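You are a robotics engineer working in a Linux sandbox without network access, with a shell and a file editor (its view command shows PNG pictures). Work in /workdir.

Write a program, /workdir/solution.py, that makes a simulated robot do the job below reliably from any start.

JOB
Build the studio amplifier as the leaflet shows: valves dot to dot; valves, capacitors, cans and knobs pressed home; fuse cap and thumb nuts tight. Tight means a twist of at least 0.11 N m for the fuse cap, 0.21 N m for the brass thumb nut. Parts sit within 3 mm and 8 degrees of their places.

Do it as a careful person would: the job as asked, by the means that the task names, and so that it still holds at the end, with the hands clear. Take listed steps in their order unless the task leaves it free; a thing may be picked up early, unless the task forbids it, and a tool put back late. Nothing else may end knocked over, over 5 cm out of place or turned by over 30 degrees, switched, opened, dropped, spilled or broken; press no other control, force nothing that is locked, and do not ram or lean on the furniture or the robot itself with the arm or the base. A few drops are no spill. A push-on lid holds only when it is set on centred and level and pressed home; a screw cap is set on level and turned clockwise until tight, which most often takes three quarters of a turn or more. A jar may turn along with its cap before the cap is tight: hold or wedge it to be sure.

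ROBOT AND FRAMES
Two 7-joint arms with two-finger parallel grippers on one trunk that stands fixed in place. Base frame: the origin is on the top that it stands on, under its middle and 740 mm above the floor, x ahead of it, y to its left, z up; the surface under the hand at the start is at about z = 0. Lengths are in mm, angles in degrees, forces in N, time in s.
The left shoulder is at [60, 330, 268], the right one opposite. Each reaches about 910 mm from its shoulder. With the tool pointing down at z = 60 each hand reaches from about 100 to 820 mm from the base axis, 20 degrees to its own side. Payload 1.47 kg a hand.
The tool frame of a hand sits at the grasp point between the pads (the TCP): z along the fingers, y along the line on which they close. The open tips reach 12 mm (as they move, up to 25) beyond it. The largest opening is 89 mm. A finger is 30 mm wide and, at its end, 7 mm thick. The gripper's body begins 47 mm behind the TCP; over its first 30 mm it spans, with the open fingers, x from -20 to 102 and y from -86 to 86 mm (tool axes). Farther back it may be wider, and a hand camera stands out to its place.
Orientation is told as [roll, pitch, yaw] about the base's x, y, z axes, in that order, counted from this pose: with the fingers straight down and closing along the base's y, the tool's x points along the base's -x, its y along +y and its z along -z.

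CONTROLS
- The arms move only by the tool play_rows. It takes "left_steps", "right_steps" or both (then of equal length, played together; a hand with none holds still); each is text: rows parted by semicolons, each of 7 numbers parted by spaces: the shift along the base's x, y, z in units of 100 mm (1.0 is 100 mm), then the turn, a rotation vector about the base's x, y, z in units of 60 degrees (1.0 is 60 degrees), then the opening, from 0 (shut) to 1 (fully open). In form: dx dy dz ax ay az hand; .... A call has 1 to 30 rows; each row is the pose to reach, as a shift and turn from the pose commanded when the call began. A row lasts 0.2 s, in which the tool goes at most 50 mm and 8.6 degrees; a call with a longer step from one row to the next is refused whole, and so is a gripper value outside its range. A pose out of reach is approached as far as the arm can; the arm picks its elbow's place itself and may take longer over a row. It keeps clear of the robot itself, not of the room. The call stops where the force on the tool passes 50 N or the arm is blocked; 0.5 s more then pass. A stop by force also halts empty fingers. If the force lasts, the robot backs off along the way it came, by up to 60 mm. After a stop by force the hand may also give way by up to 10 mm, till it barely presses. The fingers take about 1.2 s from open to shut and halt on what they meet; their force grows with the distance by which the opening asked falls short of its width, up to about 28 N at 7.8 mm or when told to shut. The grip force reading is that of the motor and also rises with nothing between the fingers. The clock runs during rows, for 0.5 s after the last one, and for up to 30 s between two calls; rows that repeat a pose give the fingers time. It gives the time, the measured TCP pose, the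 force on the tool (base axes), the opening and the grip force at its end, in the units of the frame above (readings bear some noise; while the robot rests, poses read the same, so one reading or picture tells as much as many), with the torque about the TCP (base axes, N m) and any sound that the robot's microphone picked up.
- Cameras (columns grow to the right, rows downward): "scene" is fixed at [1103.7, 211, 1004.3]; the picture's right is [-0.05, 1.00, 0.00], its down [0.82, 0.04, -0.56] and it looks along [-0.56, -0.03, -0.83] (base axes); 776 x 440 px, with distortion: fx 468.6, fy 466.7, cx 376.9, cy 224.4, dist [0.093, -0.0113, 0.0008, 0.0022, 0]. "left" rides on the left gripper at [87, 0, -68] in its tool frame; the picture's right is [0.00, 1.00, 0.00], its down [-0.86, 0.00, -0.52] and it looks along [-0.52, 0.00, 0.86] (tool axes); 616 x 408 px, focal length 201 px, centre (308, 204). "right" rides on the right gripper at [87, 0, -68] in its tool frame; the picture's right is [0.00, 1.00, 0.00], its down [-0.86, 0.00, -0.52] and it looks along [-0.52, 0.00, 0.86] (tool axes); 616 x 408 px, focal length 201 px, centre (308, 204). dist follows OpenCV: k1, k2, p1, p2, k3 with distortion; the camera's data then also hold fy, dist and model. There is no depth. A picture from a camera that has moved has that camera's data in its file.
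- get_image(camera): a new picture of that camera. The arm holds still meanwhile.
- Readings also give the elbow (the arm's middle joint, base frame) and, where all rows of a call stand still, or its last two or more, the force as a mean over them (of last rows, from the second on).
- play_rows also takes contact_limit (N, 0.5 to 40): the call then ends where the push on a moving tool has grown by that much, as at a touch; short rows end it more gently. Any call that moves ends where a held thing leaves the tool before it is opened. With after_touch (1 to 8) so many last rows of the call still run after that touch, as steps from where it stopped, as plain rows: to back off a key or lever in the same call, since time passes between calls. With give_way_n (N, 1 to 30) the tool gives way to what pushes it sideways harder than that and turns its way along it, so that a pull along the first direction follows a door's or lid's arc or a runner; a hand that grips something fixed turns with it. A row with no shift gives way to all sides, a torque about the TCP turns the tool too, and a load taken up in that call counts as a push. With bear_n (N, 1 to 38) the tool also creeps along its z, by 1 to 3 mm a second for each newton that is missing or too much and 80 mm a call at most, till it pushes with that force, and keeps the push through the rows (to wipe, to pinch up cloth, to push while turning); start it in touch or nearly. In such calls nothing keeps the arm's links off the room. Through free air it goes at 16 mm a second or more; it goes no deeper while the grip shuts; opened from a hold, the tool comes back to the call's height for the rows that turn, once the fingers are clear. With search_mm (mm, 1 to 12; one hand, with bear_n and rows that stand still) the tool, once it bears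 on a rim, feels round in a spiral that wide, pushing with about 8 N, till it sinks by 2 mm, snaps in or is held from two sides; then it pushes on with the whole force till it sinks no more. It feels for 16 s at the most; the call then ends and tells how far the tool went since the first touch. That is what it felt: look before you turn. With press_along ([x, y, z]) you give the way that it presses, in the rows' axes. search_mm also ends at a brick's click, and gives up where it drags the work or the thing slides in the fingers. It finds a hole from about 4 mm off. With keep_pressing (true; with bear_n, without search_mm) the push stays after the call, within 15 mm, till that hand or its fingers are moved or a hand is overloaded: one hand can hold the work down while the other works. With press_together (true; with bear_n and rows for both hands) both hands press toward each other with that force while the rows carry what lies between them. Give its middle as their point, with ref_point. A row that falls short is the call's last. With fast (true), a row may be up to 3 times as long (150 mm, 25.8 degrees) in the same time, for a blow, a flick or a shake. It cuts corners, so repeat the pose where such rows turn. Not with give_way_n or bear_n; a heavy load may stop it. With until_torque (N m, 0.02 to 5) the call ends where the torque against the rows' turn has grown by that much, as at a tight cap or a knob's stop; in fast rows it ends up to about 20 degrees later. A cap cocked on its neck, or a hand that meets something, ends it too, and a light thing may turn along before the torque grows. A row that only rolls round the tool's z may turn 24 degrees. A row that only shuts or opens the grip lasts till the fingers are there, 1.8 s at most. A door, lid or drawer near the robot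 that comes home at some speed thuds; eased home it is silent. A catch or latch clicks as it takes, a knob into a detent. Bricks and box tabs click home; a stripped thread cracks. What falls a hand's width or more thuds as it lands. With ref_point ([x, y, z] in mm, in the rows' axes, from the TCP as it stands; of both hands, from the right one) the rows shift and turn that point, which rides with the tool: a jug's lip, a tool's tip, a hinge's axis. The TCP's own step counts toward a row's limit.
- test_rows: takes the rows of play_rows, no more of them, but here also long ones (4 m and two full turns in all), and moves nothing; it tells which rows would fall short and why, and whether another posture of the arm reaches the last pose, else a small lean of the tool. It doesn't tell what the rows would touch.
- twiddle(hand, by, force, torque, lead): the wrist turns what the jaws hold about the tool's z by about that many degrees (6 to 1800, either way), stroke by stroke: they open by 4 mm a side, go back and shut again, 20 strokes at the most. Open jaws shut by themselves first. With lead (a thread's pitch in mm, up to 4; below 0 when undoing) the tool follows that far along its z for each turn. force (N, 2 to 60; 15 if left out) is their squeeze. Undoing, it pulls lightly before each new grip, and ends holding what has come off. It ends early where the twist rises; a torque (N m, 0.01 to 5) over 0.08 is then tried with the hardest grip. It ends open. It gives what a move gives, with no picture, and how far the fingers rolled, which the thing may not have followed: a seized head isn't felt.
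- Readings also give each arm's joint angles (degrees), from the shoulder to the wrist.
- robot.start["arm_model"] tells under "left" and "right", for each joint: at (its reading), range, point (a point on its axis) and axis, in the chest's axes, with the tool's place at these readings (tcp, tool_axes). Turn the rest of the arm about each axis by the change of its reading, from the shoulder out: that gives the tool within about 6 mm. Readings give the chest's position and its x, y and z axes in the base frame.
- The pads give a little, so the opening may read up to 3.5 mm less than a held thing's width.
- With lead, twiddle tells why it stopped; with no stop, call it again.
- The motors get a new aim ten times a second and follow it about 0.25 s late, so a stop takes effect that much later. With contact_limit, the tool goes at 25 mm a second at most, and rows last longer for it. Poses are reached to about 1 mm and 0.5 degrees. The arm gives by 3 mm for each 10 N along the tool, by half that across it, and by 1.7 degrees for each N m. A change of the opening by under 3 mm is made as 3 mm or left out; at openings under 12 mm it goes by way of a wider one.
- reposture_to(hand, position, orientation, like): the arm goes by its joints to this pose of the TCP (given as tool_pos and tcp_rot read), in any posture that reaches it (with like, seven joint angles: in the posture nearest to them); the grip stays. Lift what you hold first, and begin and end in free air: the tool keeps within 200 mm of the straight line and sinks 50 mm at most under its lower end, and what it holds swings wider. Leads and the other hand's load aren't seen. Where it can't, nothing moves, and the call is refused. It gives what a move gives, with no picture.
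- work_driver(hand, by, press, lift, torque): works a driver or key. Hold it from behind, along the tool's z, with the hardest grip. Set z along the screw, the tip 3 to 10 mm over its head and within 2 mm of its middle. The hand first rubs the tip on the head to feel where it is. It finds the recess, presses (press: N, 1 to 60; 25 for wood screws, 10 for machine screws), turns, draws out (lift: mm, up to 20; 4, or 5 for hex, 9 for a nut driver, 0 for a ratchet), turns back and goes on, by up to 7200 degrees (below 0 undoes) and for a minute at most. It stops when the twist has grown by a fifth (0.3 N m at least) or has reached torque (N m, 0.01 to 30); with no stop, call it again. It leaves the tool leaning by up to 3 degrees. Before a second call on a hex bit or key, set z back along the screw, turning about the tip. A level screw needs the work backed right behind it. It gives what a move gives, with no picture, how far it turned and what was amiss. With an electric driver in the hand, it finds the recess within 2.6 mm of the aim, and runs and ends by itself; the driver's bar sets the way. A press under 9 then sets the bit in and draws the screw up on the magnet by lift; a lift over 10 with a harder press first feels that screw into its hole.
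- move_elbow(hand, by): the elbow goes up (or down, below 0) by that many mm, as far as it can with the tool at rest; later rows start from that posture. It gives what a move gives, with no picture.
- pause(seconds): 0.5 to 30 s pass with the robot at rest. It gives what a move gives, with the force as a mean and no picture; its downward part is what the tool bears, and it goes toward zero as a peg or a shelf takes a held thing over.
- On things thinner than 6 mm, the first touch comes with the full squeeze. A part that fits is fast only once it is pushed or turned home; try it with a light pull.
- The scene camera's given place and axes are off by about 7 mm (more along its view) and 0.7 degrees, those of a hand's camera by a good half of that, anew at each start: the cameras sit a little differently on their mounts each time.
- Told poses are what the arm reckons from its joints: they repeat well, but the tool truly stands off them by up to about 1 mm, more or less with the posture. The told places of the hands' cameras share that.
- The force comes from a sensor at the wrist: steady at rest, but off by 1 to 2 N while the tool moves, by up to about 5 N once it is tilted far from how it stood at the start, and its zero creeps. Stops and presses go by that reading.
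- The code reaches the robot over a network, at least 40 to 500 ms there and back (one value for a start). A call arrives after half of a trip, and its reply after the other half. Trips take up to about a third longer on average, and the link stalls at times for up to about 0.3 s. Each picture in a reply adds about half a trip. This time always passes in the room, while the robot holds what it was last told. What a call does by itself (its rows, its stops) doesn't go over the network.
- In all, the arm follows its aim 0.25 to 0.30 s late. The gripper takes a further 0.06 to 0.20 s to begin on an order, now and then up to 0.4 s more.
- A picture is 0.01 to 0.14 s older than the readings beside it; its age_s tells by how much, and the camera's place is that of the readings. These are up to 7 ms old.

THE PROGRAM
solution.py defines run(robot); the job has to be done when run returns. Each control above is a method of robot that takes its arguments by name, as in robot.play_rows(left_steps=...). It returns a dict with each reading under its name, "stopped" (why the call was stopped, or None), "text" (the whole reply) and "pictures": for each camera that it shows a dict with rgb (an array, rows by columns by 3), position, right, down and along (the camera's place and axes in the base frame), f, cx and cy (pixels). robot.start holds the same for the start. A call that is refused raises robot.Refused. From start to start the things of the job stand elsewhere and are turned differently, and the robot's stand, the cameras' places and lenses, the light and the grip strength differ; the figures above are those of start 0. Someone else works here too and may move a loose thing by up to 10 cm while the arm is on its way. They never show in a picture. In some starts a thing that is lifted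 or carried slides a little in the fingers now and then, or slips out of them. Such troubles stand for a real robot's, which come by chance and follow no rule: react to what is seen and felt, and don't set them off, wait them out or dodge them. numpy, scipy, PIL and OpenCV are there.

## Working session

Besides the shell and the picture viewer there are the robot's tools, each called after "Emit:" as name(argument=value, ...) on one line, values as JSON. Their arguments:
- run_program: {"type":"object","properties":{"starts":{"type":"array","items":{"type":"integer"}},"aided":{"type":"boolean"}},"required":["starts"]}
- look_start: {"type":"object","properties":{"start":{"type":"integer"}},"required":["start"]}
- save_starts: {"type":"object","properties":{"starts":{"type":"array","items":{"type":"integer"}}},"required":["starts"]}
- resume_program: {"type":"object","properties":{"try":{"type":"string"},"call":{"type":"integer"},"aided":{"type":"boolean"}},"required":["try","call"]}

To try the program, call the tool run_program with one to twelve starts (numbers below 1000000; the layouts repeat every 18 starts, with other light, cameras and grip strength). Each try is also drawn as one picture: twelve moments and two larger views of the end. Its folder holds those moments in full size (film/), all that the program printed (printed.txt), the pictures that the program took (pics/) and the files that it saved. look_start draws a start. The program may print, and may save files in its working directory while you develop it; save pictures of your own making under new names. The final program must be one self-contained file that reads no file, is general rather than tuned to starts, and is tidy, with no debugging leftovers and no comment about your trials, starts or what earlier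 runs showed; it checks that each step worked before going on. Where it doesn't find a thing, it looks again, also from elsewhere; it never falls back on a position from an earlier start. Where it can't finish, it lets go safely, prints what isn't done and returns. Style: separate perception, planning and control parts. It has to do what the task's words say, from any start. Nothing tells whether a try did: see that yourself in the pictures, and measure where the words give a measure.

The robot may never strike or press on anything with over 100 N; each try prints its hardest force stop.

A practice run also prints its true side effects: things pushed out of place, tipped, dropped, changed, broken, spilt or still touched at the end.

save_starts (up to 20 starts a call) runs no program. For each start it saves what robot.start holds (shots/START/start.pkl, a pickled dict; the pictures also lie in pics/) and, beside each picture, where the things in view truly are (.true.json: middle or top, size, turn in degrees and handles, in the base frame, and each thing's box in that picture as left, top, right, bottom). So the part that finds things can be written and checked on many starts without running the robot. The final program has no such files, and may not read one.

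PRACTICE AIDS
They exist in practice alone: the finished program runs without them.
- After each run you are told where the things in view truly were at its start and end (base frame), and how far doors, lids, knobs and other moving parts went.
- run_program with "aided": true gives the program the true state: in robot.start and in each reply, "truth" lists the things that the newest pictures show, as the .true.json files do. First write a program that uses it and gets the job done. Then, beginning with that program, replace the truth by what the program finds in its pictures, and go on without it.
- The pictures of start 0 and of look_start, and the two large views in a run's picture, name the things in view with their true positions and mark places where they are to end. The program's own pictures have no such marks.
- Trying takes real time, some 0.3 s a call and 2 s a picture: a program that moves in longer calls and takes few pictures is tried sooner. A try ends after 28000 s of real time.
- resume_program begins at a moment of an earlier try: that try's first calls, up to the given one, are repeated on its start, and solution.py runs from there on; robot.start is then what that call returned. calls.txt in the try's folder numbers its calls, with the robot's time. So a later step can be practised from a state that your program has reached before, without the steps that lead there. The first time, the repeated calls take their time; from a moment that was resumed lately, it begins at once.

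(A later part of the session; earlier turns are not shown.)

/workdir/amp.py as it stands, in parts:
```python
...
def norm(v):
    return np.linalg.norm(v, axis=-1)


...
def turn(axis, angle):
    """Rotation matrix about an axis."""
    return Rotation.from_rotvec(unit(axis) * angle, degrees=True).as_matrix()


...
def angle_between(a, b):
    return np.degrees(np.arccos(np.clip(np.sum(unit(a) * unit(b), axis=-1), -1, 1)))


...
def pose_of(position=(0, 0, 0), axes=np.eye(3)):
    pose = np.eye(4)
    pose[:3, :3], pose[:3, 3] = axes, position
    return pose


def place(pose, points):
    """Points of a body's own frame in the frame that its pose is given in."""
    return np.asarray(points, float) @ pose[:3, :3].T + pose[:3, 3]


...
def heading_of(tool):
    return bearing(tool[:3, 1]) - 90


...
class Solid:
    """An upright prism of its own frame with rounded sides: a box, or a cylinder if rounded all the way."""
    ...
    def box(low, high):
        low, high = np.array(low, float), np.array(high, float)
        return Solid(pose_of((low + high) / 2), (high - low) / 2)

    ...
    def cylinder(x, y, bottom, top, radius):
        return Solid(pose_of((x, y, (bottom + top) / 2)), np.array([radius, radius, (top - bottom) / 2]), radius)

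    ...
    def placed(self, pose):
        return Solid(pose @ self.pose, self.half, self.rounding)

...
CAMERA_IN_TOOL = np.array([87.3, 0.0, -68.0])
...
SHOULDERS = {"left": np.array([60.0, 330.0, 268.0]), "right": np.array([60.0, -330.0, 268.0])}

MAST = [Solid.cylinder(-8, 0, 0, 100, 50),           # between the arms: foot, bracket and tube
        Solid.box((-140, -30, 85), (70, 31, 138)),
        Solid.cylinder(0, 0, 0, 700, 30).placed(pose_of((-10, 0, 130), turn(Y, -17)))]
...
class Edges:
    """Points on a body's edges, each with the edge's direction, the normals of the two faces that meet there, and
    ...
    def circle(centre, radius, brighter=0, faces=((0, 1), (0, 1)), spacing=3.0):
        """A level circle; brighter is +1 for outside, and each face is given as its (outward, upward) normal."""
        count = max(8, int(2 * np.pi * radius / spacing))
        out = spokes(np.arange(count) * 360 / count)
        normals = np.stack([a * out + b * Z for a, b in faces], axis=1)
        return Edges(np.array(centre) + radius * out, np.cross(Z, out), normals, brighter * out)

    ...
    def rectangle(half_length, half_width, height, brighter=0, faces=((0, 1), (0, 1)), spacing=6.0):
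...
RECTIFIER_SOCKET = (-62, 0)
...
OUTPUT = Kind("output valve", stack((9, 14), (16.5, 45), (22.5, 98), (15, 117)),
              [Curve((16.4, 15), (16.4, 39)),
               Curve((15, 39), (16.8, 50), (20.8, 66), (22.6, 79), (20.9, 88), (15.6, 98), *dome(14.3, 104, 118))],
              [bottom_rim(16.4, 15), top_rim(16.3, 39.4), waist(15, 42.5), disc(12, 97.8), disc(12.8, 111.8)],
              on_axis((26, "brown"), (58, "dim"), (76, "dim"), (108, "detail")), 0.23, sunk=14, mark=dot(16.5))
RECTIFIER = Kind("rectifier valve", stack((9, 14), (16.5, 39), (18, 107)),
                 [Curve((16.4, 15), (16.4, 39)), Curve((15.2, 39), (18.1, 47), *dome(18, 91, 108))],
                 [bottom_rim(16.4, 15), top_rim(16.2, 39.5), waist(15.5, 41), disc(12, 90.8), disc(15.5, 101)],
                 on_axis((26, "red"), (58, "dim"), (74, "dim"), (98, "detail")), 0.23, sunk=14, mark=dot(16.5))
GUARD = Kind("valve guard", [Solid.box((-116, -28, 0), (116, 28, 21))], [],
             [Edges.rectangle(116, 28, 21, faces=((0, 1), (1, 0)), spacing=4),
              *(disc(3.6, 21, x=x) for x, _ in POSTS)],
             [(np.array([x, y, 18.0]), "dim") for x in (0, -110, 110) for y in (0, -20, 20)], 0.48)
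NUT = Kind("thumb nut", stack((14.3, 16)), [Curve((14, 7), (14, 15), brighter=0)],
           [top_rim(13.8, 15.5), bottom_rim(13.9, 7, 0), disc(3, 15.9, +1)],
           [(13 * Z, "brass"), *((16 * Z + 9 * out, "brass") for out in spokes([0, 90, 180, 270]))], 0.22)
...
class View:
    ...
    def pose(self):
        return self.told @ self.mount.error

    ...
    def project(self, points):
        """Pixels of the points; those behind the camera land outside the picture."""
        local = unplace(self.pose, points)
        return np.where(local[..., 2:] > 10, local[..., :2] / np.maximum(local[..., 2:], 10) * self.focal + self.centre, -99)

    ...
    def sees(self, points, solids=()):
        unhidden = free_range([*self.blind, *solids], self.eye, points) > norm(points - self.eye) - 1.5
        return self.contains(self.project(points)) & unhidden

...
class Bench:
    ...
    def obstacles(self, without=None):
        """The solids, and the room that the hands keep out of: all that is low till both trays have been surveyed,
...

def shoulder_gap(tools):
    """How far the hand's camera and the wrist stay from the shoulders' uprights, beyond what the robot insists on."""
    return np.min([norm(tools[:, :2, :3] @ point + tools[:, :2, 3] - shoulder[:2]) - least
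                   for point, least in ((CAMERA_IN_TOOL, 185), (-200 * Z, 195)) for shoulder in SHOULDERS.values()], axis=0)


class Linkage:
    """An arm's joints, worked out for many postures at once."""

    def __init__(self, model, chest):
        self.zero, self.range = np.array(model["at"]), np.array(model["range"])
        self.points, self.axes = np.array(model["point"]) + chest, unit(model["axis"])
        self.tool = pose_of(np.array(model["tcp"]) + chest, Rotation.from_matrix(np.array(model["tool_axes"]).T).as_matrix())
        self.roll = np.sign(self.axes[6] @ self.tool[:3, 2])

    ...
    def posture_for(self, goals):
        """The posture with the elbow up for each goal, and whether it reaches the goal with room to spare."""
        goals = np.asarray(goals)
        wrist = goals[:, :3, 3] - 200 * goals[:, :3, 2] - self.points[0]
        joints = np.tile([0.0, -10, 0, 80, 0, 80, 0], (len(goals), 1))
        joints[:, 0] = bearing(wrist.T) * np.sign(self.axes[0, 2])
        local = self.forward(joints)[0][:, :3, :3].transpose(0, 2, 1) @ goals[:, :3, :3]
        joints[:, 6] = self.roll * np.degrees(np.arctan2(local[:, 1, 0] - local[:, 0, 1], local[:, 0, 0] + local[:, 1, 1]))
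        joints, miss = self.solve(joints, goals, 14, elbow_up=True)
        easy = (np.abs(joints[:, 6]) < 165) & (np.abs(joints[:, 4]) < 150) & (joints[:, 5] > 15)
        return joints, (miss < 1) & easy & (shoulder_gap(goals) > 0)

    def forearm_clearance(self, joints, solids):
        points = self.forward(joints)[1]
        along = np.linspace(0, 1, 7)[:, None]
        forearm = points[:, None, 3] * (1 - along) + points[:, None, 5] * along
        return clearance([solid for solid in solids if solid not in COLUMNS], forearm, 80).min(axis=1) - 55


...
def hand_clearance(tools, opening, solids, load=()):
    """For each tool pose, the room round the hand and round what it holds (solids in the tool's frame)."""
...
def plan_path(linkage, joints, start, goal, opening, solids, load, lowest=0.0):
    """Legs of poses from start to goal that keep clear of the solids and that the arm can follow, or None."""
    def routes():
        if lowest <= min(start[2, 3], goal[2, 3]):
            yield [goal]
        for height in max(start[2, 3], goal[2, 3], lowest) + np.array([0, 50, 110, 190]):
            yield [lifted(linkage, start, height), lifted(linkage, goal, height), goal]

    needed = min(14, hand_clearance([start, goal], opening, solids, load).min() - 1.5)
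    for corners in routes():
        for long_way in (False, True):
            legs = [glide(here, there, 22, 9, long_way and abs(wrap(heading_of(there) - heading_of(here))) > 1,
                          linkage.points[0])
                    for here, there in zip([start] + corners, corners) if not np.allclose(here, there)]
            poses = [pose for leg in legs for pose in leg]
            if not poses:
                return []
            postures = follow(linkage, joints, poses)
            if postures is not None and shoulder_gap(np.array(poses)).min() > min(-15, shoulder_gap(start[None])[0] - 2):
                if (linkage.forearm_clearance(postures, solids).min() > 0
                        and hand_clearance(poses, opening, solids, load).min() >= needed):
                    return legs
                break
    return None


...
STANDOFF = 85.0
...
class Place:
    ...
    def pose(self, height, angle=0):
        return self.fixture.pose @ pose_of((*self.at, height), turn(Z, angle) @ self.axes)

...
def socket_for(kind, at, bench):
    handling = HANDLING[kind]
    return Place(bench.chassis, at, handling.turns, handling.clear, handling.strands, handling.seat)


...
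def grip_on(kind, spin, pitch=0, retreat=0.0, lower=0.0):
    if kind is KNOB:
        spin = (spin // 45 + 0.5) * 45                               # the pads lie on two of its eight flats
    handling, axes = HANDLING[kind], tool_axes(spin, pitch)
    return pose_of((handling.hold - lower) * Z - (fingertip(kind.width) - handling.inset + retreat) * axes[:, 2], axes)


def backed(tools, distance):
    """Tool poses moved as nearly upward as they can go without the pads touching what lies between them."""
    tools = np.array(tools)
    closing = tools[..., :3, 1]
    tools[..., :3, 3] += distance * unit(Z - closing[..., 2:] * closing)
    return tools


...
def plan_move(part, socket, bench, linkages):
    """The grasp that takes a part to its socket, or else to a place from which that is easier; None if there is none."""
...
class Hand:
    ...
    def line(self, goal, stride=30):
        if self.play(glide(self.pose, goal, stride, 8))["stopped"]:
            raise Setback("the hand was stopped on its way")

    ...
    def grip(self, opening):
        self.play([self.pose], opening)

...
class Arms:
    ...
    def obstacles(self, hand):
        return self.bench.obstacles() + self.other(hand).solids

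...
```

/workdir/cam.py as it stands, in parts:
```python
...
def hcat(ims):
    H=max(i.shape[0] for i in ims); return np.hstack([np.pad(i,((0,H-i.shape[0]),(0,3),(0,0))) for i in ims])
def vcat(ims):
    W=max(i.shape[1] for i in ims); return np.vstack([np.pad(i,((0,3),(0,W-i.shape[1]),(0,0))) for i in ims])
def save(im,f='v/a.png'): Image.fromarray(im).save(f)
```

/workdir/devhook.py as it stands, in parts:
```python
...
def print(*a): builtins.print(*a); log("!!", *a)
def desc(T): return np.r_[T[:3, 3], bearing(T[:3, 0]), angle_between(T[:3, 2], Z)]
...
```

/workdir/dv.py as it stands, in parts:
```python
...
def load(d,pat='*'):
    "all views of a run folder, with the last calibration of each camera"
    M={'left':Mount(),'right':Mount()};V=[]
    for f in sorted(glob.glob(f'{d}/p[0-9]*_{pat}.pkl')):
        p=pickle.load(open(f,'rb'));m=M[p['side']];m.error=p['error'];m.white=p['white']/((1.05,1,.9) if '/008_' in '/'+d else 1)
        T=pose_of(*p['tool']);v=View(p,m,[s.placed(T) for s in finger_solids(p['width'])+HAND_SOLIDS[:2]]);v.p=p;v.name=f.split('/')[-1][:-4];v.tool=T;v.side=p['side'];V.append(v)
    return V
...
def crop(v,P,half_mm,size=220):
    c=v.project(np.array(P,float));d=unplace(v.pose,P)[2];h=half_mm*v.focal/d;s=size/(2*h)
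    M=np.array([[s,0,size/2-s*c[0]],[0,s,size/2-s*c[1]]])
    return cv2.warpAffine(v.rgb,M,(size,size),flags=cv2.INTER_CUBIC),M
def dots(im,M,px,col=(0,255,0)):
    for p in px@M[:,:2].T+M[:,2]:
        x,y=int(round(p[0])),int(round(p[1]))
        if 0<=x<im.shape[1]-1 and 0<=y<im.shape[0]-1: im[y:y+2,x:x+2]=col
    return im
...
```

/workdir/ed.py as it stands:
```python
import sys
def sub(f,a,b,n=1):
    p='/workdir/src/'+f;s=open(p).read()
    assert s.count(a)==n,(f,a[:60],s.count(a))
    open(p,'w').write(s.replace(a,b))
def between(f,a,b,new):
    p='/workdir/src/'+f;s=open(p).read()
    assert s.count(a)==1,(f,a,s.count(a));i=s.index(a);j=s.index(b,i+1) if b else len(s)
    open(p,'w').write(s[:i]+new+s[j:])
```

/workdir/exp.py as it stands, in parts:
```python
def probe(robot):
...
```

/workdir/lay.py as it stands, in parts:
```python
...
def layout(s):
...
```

View /workdir/v/a.png

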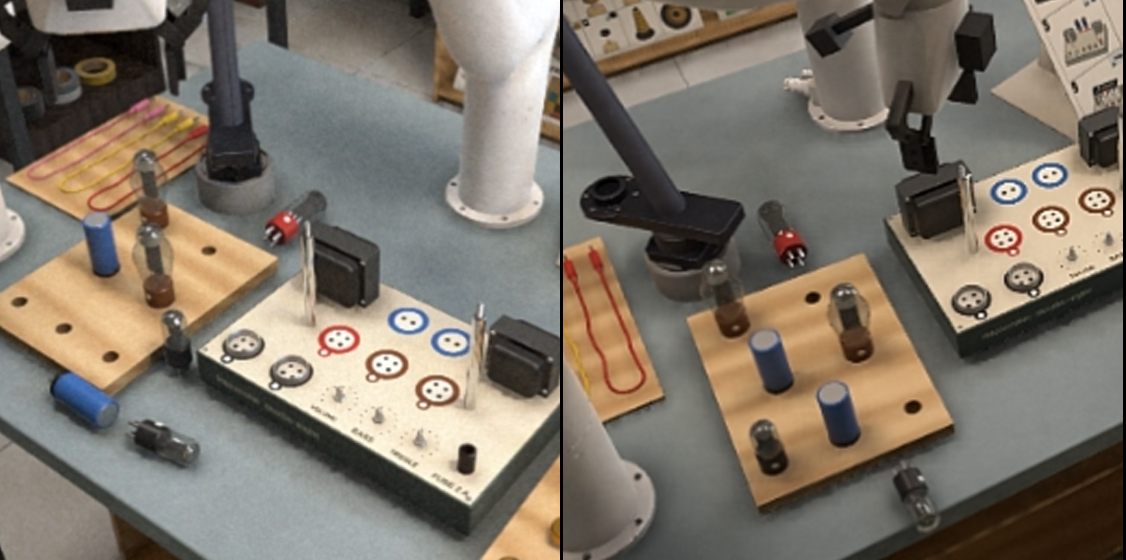

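```bash
cd /workdir; export OMP_NUM_THREADS=1; cat > t.py <<'E'
from dv import *
def panel(xr,yr,title):
    im=np.full((440,380,3),255,np.uint8);f=lambda x,y:(int(30+(x-xr[0])/(xr[1]-xr[0])*340),int(415-(y-yr[0])/(yr[1]-yr[0])*395))
    for x in range(xr[0],xr[1]+1,20): cv2.line(im,f(x,yr[0]),f(x,yr[1]),(220,)*3);cv2.putText(im,str(x),(f(x,0)[0]-12,432),0,.35,(0,0,0))
    for y in range(yr[0],yr[1]+1,50): cv2.line(im,f(xr[0],y),f(xr[1],y),(220,)*3);cv2.putText(im,str(y),(0,f(0,y)[1]+4),0,.35,(0,0,0))
    cv2.putText(im,title,(40,13),0,.45,(0,0,0));return im,f
P=[panel((100,220),(0,500),'other arm: camera gap / z'),panel((100,220),(150,550),'other arm: wrist gap / z'),panel((100,260),(100,350),'own arm: camera gap / wrist gap')]
for s in(4,12,5):
    for T,q,t in pickle.load(open(f'runs/011_start{s}/probe.pkl','rb')):
        ok='no clear posture' not in t;easy='every row' in t
        c,w=place(T,CAMERA_IN_TOOL),place(T,-200*Z);S=SHOULDERS['left']
        gc,gw=norm(c[:2]-S[:2]),norm(w[:2]-S[:2]);col=(0,160,0) if easy else (0,170,255) if ok else (255,0,0)
        if s==5: cv2.circle(P[2][0],P[2][1](gc,gw),3,col,-1)
        else:
            if gw>205: cv2.circle(P[0][0],P[0][1](gc,c[2]),3,col,-1)
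            if gc>200: cv2.circle(P[1][0],P[1][1](gw,w[2]),3,col,-1)
save(hcat([p[0] for p in P]))
E
python3 t.py
```

```text
(no output)
```

View /workdir/v/a.png

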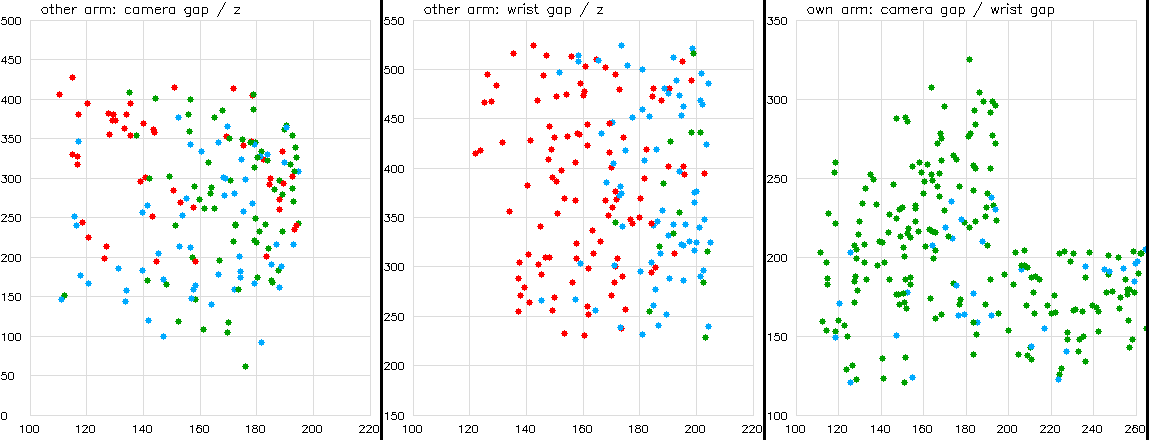

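```bash
cd /workdir; export OMP_NUM_THREADS=1; cat > t.py <<'E'
from lay import *
import amp
amp.shoulder_gap=lambda T:np.ones(len(T))
def gaps(T): return [round(min(norm(place(t,p)[:2]-s[:2]) for s in SHOULDERS.values() for t in (T,backed(T,STANDOFF)))) for p in (CAMERA_IN_TOOL,-200*Z)]
for s in (4,12):
    b,L,st=layout(s);p=[q for q in b.loose if q.kind is RECTIFIER][0];print(s,p.middle,p.axis)
    b.loose=[q for q in b.loose if q.kind in(OUTPUT,RECTIFIER)];sol=b.obstacles(p)
    for pitch,spin in((70,0),(-70,180),(80,0),(-80,180),(70,10),(80,10)):
      for retreat in(12,16):
        T=p.pose@grip_on(RECTIFIER,spin,pitch,retreat)
        o=[]
        for rise in(0,9,35,65):
            c=[hand_clearance([backed(T,rise)],43 if rise else 36,[q])[0] for q in sol];o.append(f'{int(np.argmin(c))}:{min(c):.1f}')
        print(pitch,spin,retreat,T[:3,3],L['right'].posture_for([T,backed(T,85)])[1],gaps(T),*o)
E
python3 t.py; cat > t.py <<'E'
from dv import *
V=[v for v in load('runs/010_start58','*') if 'rectifier' in v.name or 'survey' in v.name]
V=[v for v in V if v.sees(np.array([[0,0,60.],[60,0,100],[0,40,20]])).all()]
V.sort(key=lambda v:norm(v.eye-(0,0,60)));print([(v.name,v.eye) for v in V[:4]])
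ims=[]
for v in V[:3]:
    im,M=crop(v,(10,10,70),120,420)
    ims.append(dots(im,M,v.project(np.vstack([Edges.circle((-8,0,z),50).points for z in(0,50,100)]+[Edges.rectangle(105,30.5,z,spacing=3).points+(-35,0,0) for z in(85,138)]))))
save(hcat(ims))
E
python3 t.py
```

```text
4 [90. 69. 18.] [-0.73  0.68  0.  ]
70 0 12 [69.46 88.16 36.1 ] [ True  True] [287, 199] 2:0.5 2:0.5 2:1.0 2:2.4
70 0 16 [68.46 89.09 39.86] [ True  True] [286, 199] 2:0.8 2:0.8 2:1.9 2:3.4
-70 180 12 [69.46 88.16 36.1 ] [ True  True] [183, 199] 1:5.3 1:1.8 1:1.9 2:2.4
-70 180 16 [68.46 89.09 39.86] [ True  True] [182, 199] 1:5.3 1:1.8 1:2.8 2:3.4
80 0 12 [71.83 85.94 36.97] [ True  True] [302, 221] 2:-1.2 2:-2.2 2:-3.4 2:-3.4
80 0 16 [71.32 86.42 40.91] [ True  True] [301, 220] 2:-0.7 2:-1.7 2:-2.9 2:-2.9
-80 180 12 [71.83 85.94 36.97] [ True  True] [187, 221] 2:-1.2 2:-2.2 2:-3.4 2:-3.4
-80 180 16 [71.32 86.42 40.91] [ True  True] [187, 220] 2:-0.7 2:-1.7 2:-2.9 2:-2.9
70 10 12 [71.6  90.45 35.82] [ True  True] [268, 158] 0:4.0 2:10.6 2:13.9 4:17.6
70 10 16 [71.05 91.86 39.52] [ True  True] [266, 157] 0:7.7 2:12.0 2:15.3 4:18.0
80 10 12 [74.08 88.35 36.68] [ True  True] [285, 183] 0:6.2 2:4.6 2:7.9 2:11.9
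80 10 16 [74.03 89.33 40.56] [ True  True] [284, 183] 2:8.4 2:5.5 2:8.9 2:13.9
12 [82. 66. 18.] [-0.71  0.71  0.  ]
70 0 12 [62.14 85.86 36.1 ] [ True  True] [289, 201] 2:-5.2 2:-5.2 1:-3.8 2:1.4
70 0 16 [61.17 86.83 39.86] [ True  True] [288, 200] 2:-6.2 2:-6.2 1:-0.6 2:2.4
-70 180 12 [62.14 85.86 36.1 ] [ True  True] [184, 201] 1:-1.6 1:-5.1 1:-3.8 2:1.4
-70 180 16 [61.17 86.83 39.86] [ True  True] [184, 200] 1:-1.6 1:-5.1 1:-0.6 2:2.4
80 0 12 [64.43 83.57 36.97] [ True  True] [304, 223] 2:-5.6 2:-5.6 2:-4.7 2:-4.6
80 0 16 [63.94 84.06 40.91] [ True  True] [304, 222] 2:-6.1 1:-5.0 2:-4.2 2:-4.1
-80 180 12 [64.43 83.57 36.97] [ True  True] [189, 223] 2:-2.8 1:-5.1 2:-4.6 2:-4.6
-80 180 16 [63.94 84.06 40.91] [ True  True] [188, 222] 2:-2.3 1:-5.0 2:-4.1 2:-4.1
70 10 12 [64.36 88.08 35.82] [ True  True] [270, 160] 0:4.0 1:6.0 2:12.5 2:16.5
70 10 16 [63.86 89.51 39.52] [ True  True] [269, 159] 0:7.7 1:6.7 2:13.9 2:18.8
80 10 12 [66.76 85.9  36.68] [ True  True] [287, 186] 2:5.9 2:3.1 2:6.3 2:10.2
80 10 16 [66.75 86.87 40.56] [ True  True] [286, 185] 2:6.8 2:4.1 2:7.3 2:12.3
[('p027_r_examinerectifiervalve', array([132.5 , -97.71, 205.6 ])), ('p026_r_examinerectifiervalve', array([  8.14, 112.13, 253.26])), ('p012_r_survey', array([  62.67, -134.93,  324.58])), ('p028_r_examinerectifiervalve', array([249.27, 128.63, 206.42]))]
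```

View /workdir/v/a.png

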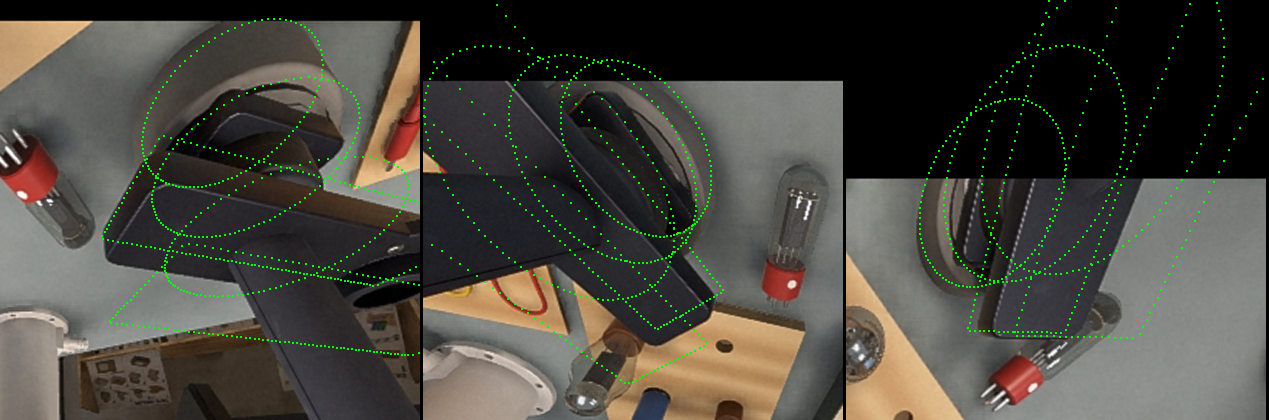

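```bash
cd /workdir; export OMP_NUM_THREADS=1; cat > t.py <<'E'
from dv import *
V=[v for r in('010_start58','009_start48','010_start59') for v in load('runs/'+r,'*') if 'rectifier' in v.name or 'survey' in v.name]
V=[v for v in V if v.sees(np.array([[0,0,110.],[60,0,110],[0,40,20],[-30,0,50]])).all()]
V.sort(key=lambda v:norm(v.eye-(0,0,60)));V=[V[i] for i in(0,1,3,5,7,9)];print([(v.name,v.eye) for v in V])
ims=[]
for v in V:
    im,M=crop(v,(10,0,70),95,420)
    dots(im,M,v.project(np.vstack([Edges.circle((-2,0,z),49).points for z in(0,42)])))
    dots(im,M,v.project(np.vstack([Edges.rectangle(105,29,z,spacing=3).points+(-37,0,0) for z in(88,112)])),(255,255,0))
    dots(im,M,v.project(np.vstack([Edges.rectangle(45,30,z,spacing=3).points+(-8,0,0) for z in(60,)])),(255,0,255))
    ims.append(im)
save(vcat([hcat(ims[:3]),hcat(ims[3:])]))
E
python3 t.py
```

```text
[('p029_r_overrectifiervalve', array([ 12.19, 177.69, 150.92])), ('p074_r_examinerectifiervalve', array([  2.42, 139.42, 208.88])), ('p027_r_examinerectifiervalve', array([132.5 , -97.71, 205.6 ])), ('p026_r_examinerectifiervalve', array([ -5.64, 167.32, 227.44])), ('p077_r_overrectifiervalve', array([161.72, 142.15, 243.72])), ('p028_r_examinerectifiervalve', array([249.27, 128.63, 206.42]))]
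```

View /workdir/v/a.png

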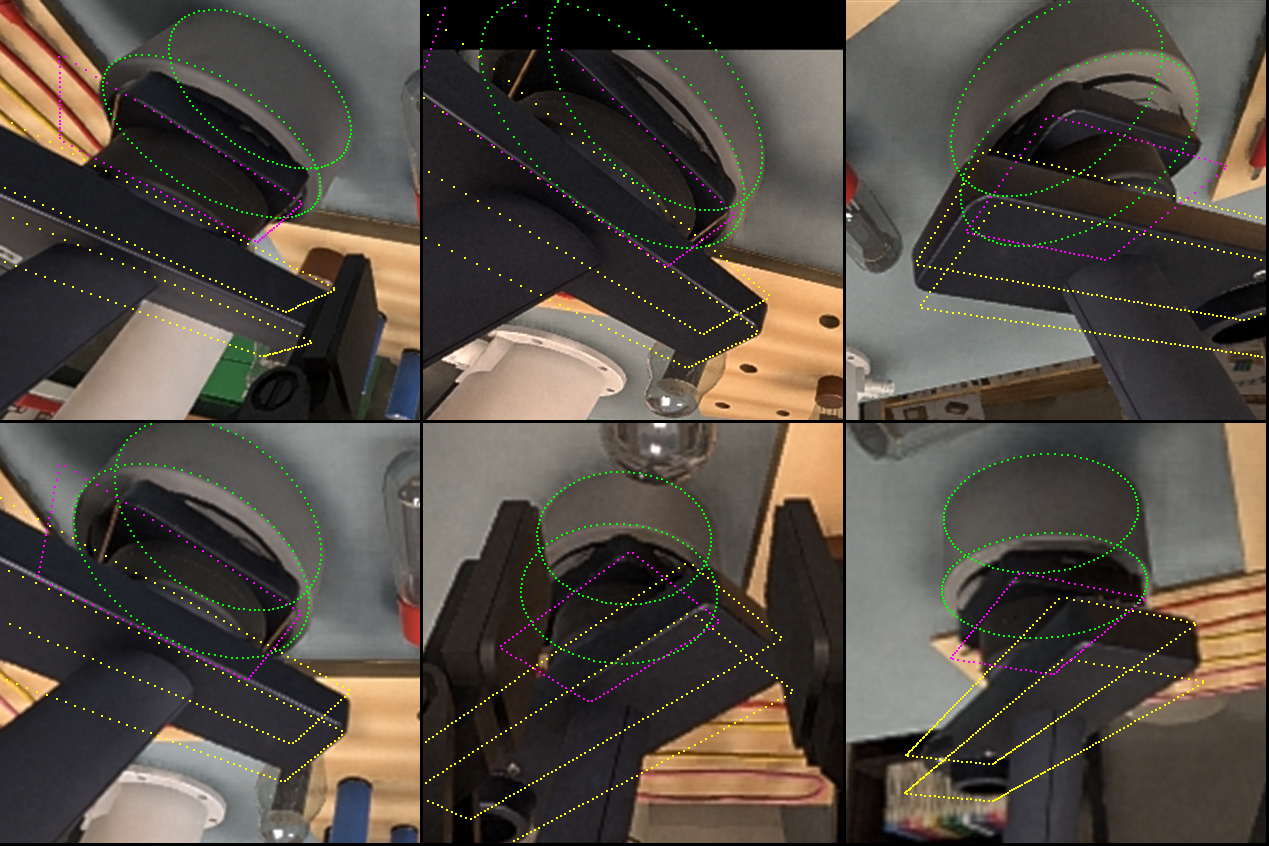

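```bash
cd /workdir; export OMP_NUM_THREADS=1 OPENBLAS_NUM_THREADS=1; cat > t.py <<'E'
from ed import *
between('20_robot_shape.py','MAST = [','COLUMNS','''MAST = [Solid.cylinder(-2, 0, 0, 44, 50),            # between the arms: foot, neck, bracket and tube
        Solid.box((-45, -32, 40), (38, 32, 90)),
        Solid.box((-142, -30, 85), (69, 30, 112)),
        Solid.cylinder(0, 0, 0, 700, 30).placed(pose_of((-4, 0, 110), turn(Y, -17)))]
''')
f='60_planning.py'
between(f,'def shoulder_gap','class Linkage','')
sub(f,'''    def forearm_clearance''','''    def shoulder_gap(self, tools):
        """How far the hand's camera and the wrist stay from the shoulders' uprights, beyond what the robot insists on."""
        own, other = self.points[0, :2], self.points[0, :2] * (1, -1)
        camera, wrist = (tools[:, :2, :3] @ point + tools[:, :2, 3] for point in (CAMERA_IN_TOOL, -200 * Z))
        return np.min([norm(camera - own) - 165, norm(wrist - own) - 165, norm(camera - other) - 175, norm(wrist - other) - 192], axis=0)

    def forearm_clearance''')
sub(f,'(shoulder_gap(goals) > 0)','(self.shoulder_gap(goals) > 0)')
sub(f,'''            if postures is not None and shoulder_gap(np.array(poses)).min() > min(-15, shoulder_gap(start[None])[0] - 2):''',
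'''            gaps = linkage.shoulder_gap(np.array([start, *poses]))
            if postures is not None and gaps.min() > min(-8, gaps[0] - 2):''')
E
python3 t.py; ./mk.sh; cat > t.py <<'E'
from lay import *
import amp
for s in (4,12,5):
    b,L,st=layout(s);p=[q for q in b.loose if q.kind is RECTIFIER][0];L={k:L[k] for k in('right','left')}
    b.loose=[q for q in b.loose if q.kind in(OUTPUT,RECTIFIER,GUARD,NUT)];sol=b.obstacles(p);sock=socket_for(RECTIFIER,RECTIFIER_SOCKET,b)
    for i in range(4):
        t=time.time();g=plan_move(p,sock,b,L)
        if not g: print('none');break
        print(s,f'{time.time()-t:.1f}s',g.side,g.place is sock,g.place.at,desc(g.place.pose(g.place.seat)),'spin',heading_of(g.grip),'pitch',angle_between(g.grip[:3,2],-Z),g.grip[:3,3],g.cost,g.opening,L[g.side].shoulder_gap((p.pose@g.grip)[None]),hand_clearance([backed(p.pose@g.grip,r) for r in(0,9,35,65)],g.opening,MAST))
        if g.place is sock: break
        p.pose=g.place.pose(g.place.seat)
import collections,re
for s in(4,12,5):
    for T,q,t in pickle.load(open(f'runs/011_start{s}/probe.pkl','rb')):
        if "robot's body" in t: print(s,T[:3,3],hand_clearance([T],50,MAST),re.sub(r'.*?fall short: ','',t)[:130])
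E
python3 t.py
```

```text
4 4.8s right False (36, -108) [ 296.11 -181.63   20.     45.      0.  ] spin -180.0 pitch 70.0 [-23.74   0.    83.64] 20.98771503687606 43.0 [6.5] [ 2.84  2.84  4.84 22.74]
4 0.2s right True (-62, 0) [356.16  94.16  36.    45.     0.  ] spin -210.0 pitch 0.0 [ 0.    0.   82.26] 5.392816744460954 50.0 [113.96] [27. 27. 27. 27.]
12 4.8s left False (72, 108) [187.26  13.37  20.    43.     0.  ] spin -10.0 pitch 39.99999999999999 [-15.99   2.82  94.35] 20.172405121087454 50.0 [31.36] [2.64 7.62 9.88 8.66]
12 0.2s right True (-62, 0) [356.16  94.16  36.    45.     0.  ] spin -210.0 pitch 0.0 [ 0.    0.   82.26] 5.409483411127621 50.0 [149.34] [27. 27. 27. 27.]
5 0.2s right True (-62, 0) [356.16  94.16  36.    45.     0.  ] spin -210.0 pitch 0.0 [ 0.    0.   82.26] 5.659483411127621 50.0 [36.01] [27. 27. 27. 27.]
4 [129.21  49.62  96.17] [22.33] row 1, 2 (row 1: the arm would meet the robot's body; short by 56.0 mm and 62.0 degrees; another posture of the arm reaches the la
4 [152.25 115.42  48.81] [27.] row 1, 2 (row 1: the arm would meet the robot's body; short by 42.0 mm and 30.0 degrees; no clear posture reaches the last pose fr
4 [ 39.39 154.03 279.76] [27.] row 2 (row 2: the arm would meet the robot's body; short by 92.0 mm and 0.0 degrees; another posture of the arm reaches the last p
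4 [157.18 120.29 135.44] [27.] row 2 (row 2: the arm would meet the robot's body; short by 134.0 mm and 0.0 degrees; another posture of the arm reaches the last 
12 [ 74.68  91.04 279.14] [27.] row 2 (row 2: the arm would meet the robot's body; short by 68.0 mm and 0.0 degrees; another posture of the arm reaches the last p
12 [ 29.85 137.96 116.63] [23.26] row 2 (row 2: the arm would meet the robot's body; short by 280.0 mm and 0.0 degrees; no clear posture reaches the last pose from 
12 [ 26.71 159.87  52.65] [17.94] row 2 (row 2: the arm would meet the robot's body; short by 292.0 mm and 0.0 degrees; another posture of the arm reaches the last 
12 [ 60.27  95.81 196.22] [19.97] row 2 (row 2: the arm would meet the robot's body; short by 218.0 mm and 0.0 degrees; no clear posture reaches the last pose from 
5 [187.1  253.98 285.56] [27.] row 1, 2 (row 1: the arm would meet the robot's body; short by 56.0 mm and 35.0 degrees; another posture of the arm reaches the la
5 [254.22 241.76 216.11] [27.] row 1, 2 (row 1: the arm would meet the robot's body; short by 85.0 mm and 55.0 degrees; another posture of the arm reaches the la
5 [236.6  249.14 176.38] [27.] row 1, 2 (row 1: the arm would meet the robot's body; short by 43.0 mm and 24.0 degrees; another posture of the arm reaches the la
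```

```bash
cd /workdir; ls; wc -l src/*; cat mk.sh; ls runs | tail -20
```

```text
amp.py
ba.py
cam.py
det.py
detall.sh
devhook.py
devlib.py
dv.py
ed.py
ev_held.py
exp.py
fix004.pkl
geo.py
lay.py
lg.sh
mk.sh
mock.py
mont.py
o1.txt
o2.txt
pics
plan18.py
prof.py
runs
shots
solution.py
src
src_009
src_010
st.py
st2.py
st3.py
st4.py
st5.py
start0
t.py
tab.py
tr.py
v
   198 src/10_geometry.py
    40 src/20_robot_shape.py
   107 src/30_kit.py
   167 src/35_parts.py
   268 src/40_views.py
   202 src/50_finding.py
    65 src/55_bench.py
   191 src/60_planning.py
   244 src/65_grasps.py
   266 src/70_control.py
   166 src/75_scout.py
   289 src/80_fitter.py
    44 src/90_job.py
  2247 total
#!/bin/bash
cat /workdir/src/[0-9]*.py > /workdir/amp.py
009_start47
009_start48
009_start49
009_start50
009_start52
010_start54
010_start55
010_start56
010_start57
010_start58
010_start59
010_start60
010_start61
010_start62
010_start63
010_start64
010_start65
011_start12
011_start4
011_start5
```

```bash
cd /workdir; cat mock.py; cat devhook.py
```

```text
"kinematic stand-in for the robot: checks row limits, reach and the program's logic"
from lay import *
import amp
class Fake:
    class Refused(Exception): pass
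    def __init__(s,st,L):
        s.start=st;s.L=L;s.t=0;s.n=0;s.pics=0;s.repo=0;s.short=0
        s.q={k:np.array(st[k+'_joint angles']) for k in L};s.T={k:L[k].forward(s.q[k][None])[0][0] for k in L};s.w={k:88.8 for k in L};s.width=0
        s.start={**st,**s.rep()}
    def rep(s,stop=None):
        r=dict(stopped=stop,text='',time_s=s.t)
        for k in s.L:
            r[k+'_tool_pos']=s.T[k][:3,3];r[k+'_tcp_rot']=Rotation.from_matrix(s.T[k][:3,:3]@FINGERS_DOWN).as_euler('xyz',degrees=True);r[k+'_joint angles']=s.q[k];r[k+'_width']=s.w[k]
            r[k+'_contact_force']=r[k+'_wrist_torque']=[0,0,0]
        return r
    def play_rows(s,left_steps=None,right_steps=None,fast=False,**kw):
        k='left' if left_steps else 'right';rows=np.array([r.split() for r in (left_steps or right_steps).split(';')],float);T0=s.T[k];prev=T0;s.n+=1;s.t+=.8
        assert len(rows)<=30
        for r in rows:
            T=pose_of(T0[:3,3]+100*r[:3],Rotation.from_rotvec(60*r[3:6],degrees=True).as_matrix()@T0[:3,:3]);rv=rotation_vector(T[:3,:3]@prev[:3,:3].T);d=norm(T[:3,3]-prev[:3,3])
            lim=25.8 if fast else 24 if norm(np.cross(rv,T[:3,2]))<1 else 8.6
            assert d<=(150 if fast else 50) and norm(rv)<=lim,(d,rv,fast)
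            q,miss=s.L[k].solve(s.q[k][None],T[None],12);s.q[k]=q[0];prev=T;s.t+=.2
            s.T[k]=T if miss[0]<3 else s.L[k].forward(q)[0][0]
        s.short+=miss[0]>=3;s.w[k]=rows[-1,6]*88.8 or s.width
        return s.rep()
    def reposture_to(s,hand,position,orientation,like):
        s.repo+=1;s.t+=3;s.q[hand]=np.array(like);s.T[hand]=pose_of(position,Rotation.from_euler('xyz',orientation,degrees=True).as_matrix()@FINGERS_DOWN);return s.rep()
ROLL=Hand.roll
def test(s):
    b,L,st=layout(s);R=Fake(st,L);arms=Arms(R,b);sc=Scout(arms,b);F=Fitter(arms,sc,b);out=[]
    for K in b.missing: b.loose.append(Part(K,b.tray_of(K).pose@pose_of((-60,100,6))))
    def view(h,p=None): R.pics+=1;R.t+=.4;return type("V",(),dict(blind=[]))()
    Hand.view=view;amp.fit_part=lambda p,*a:replace(p,score=1);amp.read_mark=lambda *a:0
    sc.confirm=lambda *a:True;sc.check_load=lambda *a:True;sc.line_up=lambda h,*a,**k:h.view() is not None
    pick=F.pick
    def mypick(h,p,g): R.width=p.kind.width;pick(h,p,g)
    F.pick=mypick
    def touch(h,goal,f,stride=3): h.line(goal,stride);return bool(h.load) and f==3 and stride==3
    Hand.touch=touch
    def push(h,*a): h.snapped=True
    Hand.push=push;turned=[];sc.read_pointer=lambda *a:0
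    def myroll(h,c,a,*x,**k):
        ROLL(h,c,a,*x,**k)
        if 'bear_n' in k:
            turned.append(-a)
            if sum(turned)>HANDLING[h.load.kind].thread: return True
    Hand.roll=myroll
    for side in('right','left'):
        h=arms.use(side);n=[len(sc.look_round(h,place(b.chassis.pose,PLATE*Z),300,50*b.chassis.pose[:3,0]))]
        n+=[len(sc.look_round(h,place(t.pose,TRAY_TOP*Z),330)) for t in b.trays.values() if nearest_side(t.pose[:3,3])==side];out.append(str(n))
    sc.take_stock()
    for K,at in STEPS:
        turned.clear();r0=R.repo
        try: F.fit(K,at)
        except Setback as e:
            out.append(f'{K.name}: {e}');break
        if turned: out.append(str(turned[:2]))
        if R.repo>r0: out.append(f'{K.name[:3]}R{R.repo-r0}')
    print(s,f't{R.t:.0f} calls{R.n} pics{R.pics} short{R.short}',*out,flush=True)
for s in map(int,sys.argv[1:]): test(s)


# ---- development only
import pickle, time, builtins, traceback, os, re
np.set_printoptions(precision=1, suppress=True, linewidth=200)
LOG = open("log.txt", "w", buffering=1)
T0 = time.process_time()
START = int(re.findall(r"start(\d+)", os.getcwd())[-1]) if re.findall(r"start(\d+)", os.getcwd()) else -1
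def log(*a): builtins.print(*a, file=LOG)
def print(*a): builtins.print(*a); log("!!", *a)
def desc(T): return np.r_[T[:3, 3], bearing(T[:3, 0]), angle_between(T[:3, 2], Z)]
TAG = ["start"]; COUNT = [0]; TRUTH = [None]; CALLS = [0]; LAST = [None]; WORLD = {}
NAMES = {CAPACITOR: "can capacitor", KNOB: "fluted knob", FUSE: "cartridge fuse"}
_call, _view = Hand.call, Hand.view
class TimeUp(Exception): pass
CAP_S = [2600]; BEFORE = [None]
def call(self, control, **kw):
    if self.reading.get("time_s", 0) > CAP_S[0]: raise TimeUp()
    if BEFORE[0]: kw = BEFORE[0](self, control, kw)
    try: rep = _call(self, control, **kw)
    except Setback as e: log("  REFUSED", control, e); raise
    CALLS[0] += 1
    if control == "get_image":
        TRUTH[0] = rep.get("truth"); return rep
    s = self.side; opts = {k: v for k, v in kw.items() if not k.endswith("_steps") and k not in ("hand", "position", "orientation", "like", "press_along")}
    n = kw.get(s + "_steps", "").count(";") + 1
    P = self.pose
    extra = [x.split("; the commanded")[0].replace("the force on the tool changed by as much as was asked", "CONTACT").replace(" (left hand)", "").replace(" (right hand)", "") for x in rep["text"].split("\n") if not x.startswith(("left_", "right_", "time_s", "chest")) and "joints allow" not in x and "stops so far" not in x]
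    o = ",".join(f"{k[:5]}={v}" if v is not True else k for k, v in opts.items())
    log(f"  #{CALLS[0]} t{rep['time_s']:.0f} {s[0]} {control[:4]}{n} {o} p{P[:3,3]} h{heading_of(P):.1f} l{angle_between(P[:3,2],-Z):.1f} F{self.value('contact_force')} T{np.round(self.value('wrist_torque'),2).tolist()} w{self.opening:.1f}" + (f" foot{self.foot_height:.1f}" if self.load else "") + (f" q{self.joints.round().astype(int)}" if kw.get('fast') or control[:4]=='repo' else '') + (f" {extra}" if extra else ""))
    return rep
def view(self, picture=None):
    picture = picture or self.call("get_image", camera=self.side)["pictures"][self.side]
    v = _view(self, picture); COUNT[0] += 1
    p = dict(picture); p.update(tool=(self.pose[:3, 3], self.pose[:3, :3]), width=self.opening, truth=TRUTH[0], side=self.side, error=self.mount.error.copy(), white=self.mount.white.copy())
    b = WORLD.get("bench"); pack = lambda q: (q.kind.name, q.pose.copy())
    p.update(load=self.load and pack(self.held), loose=[pack(q) for q in b.loose], fitted=[pack(q) for q in b.fitted], fixtures=[(f.top, len(f.holes), f.pose.copy()) for f in b.fixtures], held=[pack(h.held) for h in WORLD["arms"].hands.values() if h.load])
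    name = f"p{COUNT[0]:03d}_{self.side[0]}_{TAG[0]}.pkl"; pickle.dump(p, open(name, "wb")); v.name = name; log("  pic", name, f"call{CALLS[0]}")
    return v
Hand.call, Hand.view = call, view
def true_of(part):
    c = [t for t in TRUTH[0] or [] if t["name"] == NAMES.get(part.kind, part.kind.name)]
    return min(c, key=lambda t: norm(np.array(t["centre"]) - part.middle)) if c else None
def err(part):
    t = true_of(part)
    if not t: return f"at{desc(part.pose)}"
    return f"e{part.middle - t['centre']} yaw{wrap(bearing(part.pose[:3, 0]) - t['yaw']):.1f} tilt{angle_between(part.axis, Z):.1f}/{t['tilt']}"
def wrap_method(cls, name, before=None, after=None):
    old = getattr(cls, name)
    def new(self, *a, **k):
        if before: before(self, *a, **k)
        r = old(self, *a, **k)
        if after: after(self, r, *a, **k)
        return r
    setattr(cls, name, new)
def tag(t): TAG[0] = t.replace(" ", "")
def spy(name):
    old = globals()[name]
    def new(*a, **k):
        r = old(*a, **k); WORLD[name] = r; return r
    globals()[name] = new
for n_ in ("fit_part", "fit_held", "fit_fixture", "read_mark"): spy(n_)
def mk():
    r = WORLD.pop("read_mark", "-"); return f"mark {r if r is None or isinstance(r, str) else round(float(r), 1)}"
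def fixerr(f):
    t = [t for t in TRUTH[0] or [] if "chassis" in t["name"]]
    return f"e{f.pose[:2, 3] - t[0]['centre'][:2]} yaw{bearing(f.pose[:3, 0]) - t[0]['yaw']:.2f}" if t and f.top > 30 else f"at{desc(f.pose)}"
wrap_method(Scout, "__init__", after=lambda s, r, arms, bench: WORLD.update(bench=bench, arms=arms))
wrap_method(Scout, "survey", lambda s, *a: tag("survey"), lambda s, r, *a: [log("FOUND", q.kind.name, f"{q.score:.2f}", q.middle, q.axis if not q.upright else "") for q in s.bench.loose] + [log("FIXTURES", [desc(f.pose) for f in s.bench.fixtures], "missing", [k.name for k in s.bench.missing])])
wrap_method(Scout, "locate_chassis", after=lambda s, r, h, *a, **k: log("CHASSIS", h.side, len(r), f"{WORLD['fit_fixture'].support:.2f}", fixerr(s.bench.chassis), h.mount.error[:3, 3], rotation_vector(h.mount.error[:3, :3])))
wrap_method(Scout, "take_stock", lambda s, *a: (tag("stock"), log("STOCK", a, [k.name for k in s.bench.missing])))
wrap_method(Scout, "examine", lambda s, q: tag("examine" + q.kind.name), lambda s, r, q: log("EXAMINE", q.kind.name, r, f"{WORLD['fit_part'].score:.2f}", err(q), mk()))
wrap_method(Scout, "confirm", after=lambda s, r, q, v: log("CONFIRM", q.kind.name, r, f"{WORLD['fit_part'].score:.2f}", err(q), mk()))
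wrap_method(Scout, "check_load", after=lambda s, r, h, v: log("LOAD", h.load.kind.name, r, f"{WORLD['fit_held'][0].score:.2f} slid{int(WORLD['fit_held'][1])}", err(h.held), mk(), "in tool", h.load.pose[:3, 3], h.load.axis * 57))
wrap_method(Scout, "line_up", lambda s, h, f, d, **k: tag(("high" if d > 3 else "hover") + h.load.kind.name), lambda s, r, h, f, d, **k: log("LINEUP", r, f"{WORLD['fit_fixture'].support:.2f} n{WORLD['fit_fixture'].count}", fixerr(f)))
wrap_method(Scout, "read_key", lambda s, h: tag("pins"), lambda s, r, h: log("PINS", mk(), err(h.held)))
wrap_method(Scout, "read_pointer", lambda s, h, k: tag("pointer"), lambda s, r, h, k: log("POINTER", f"{r:.1f}", err(k)))
wrap_method(Fitter, "fit", lambda s, k, at: log(f"STEP {k.name} {at} cpu{time.process_time() - T0:.0f}"))
wrap_method(Fitter, "choose", after=lambda s, r, k, so: (tag("over" + k.name), log("GRASP", k.name, r[1].side, f"spin{heading_of(r[1].grip):.0f} pitch{angle_between(r[1].grip[:3, 2], -Z):.0f} cost{r[1].cost:.1f} open{r[1].opening:.0f}", "socket" if r[1].place is so else r[1].place.at)))
wrap_method(Fitter, "recover", lambda s: log("RECOVER"))
_run = run
def run(robot):
    pickle.dump(robot.start, open("start.pkl", "wb"))
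    if "SUBSETS" in globals(): STEPS[:] = [STEPS[i] for i in SUBSETS(START)]
    try: (globals().get("EXPERIMENTS", {}).get(START) or _run)(robot)
    except TimeUp: print("time cap")
    except Exception: log(traceback.format_exc()); raise
```

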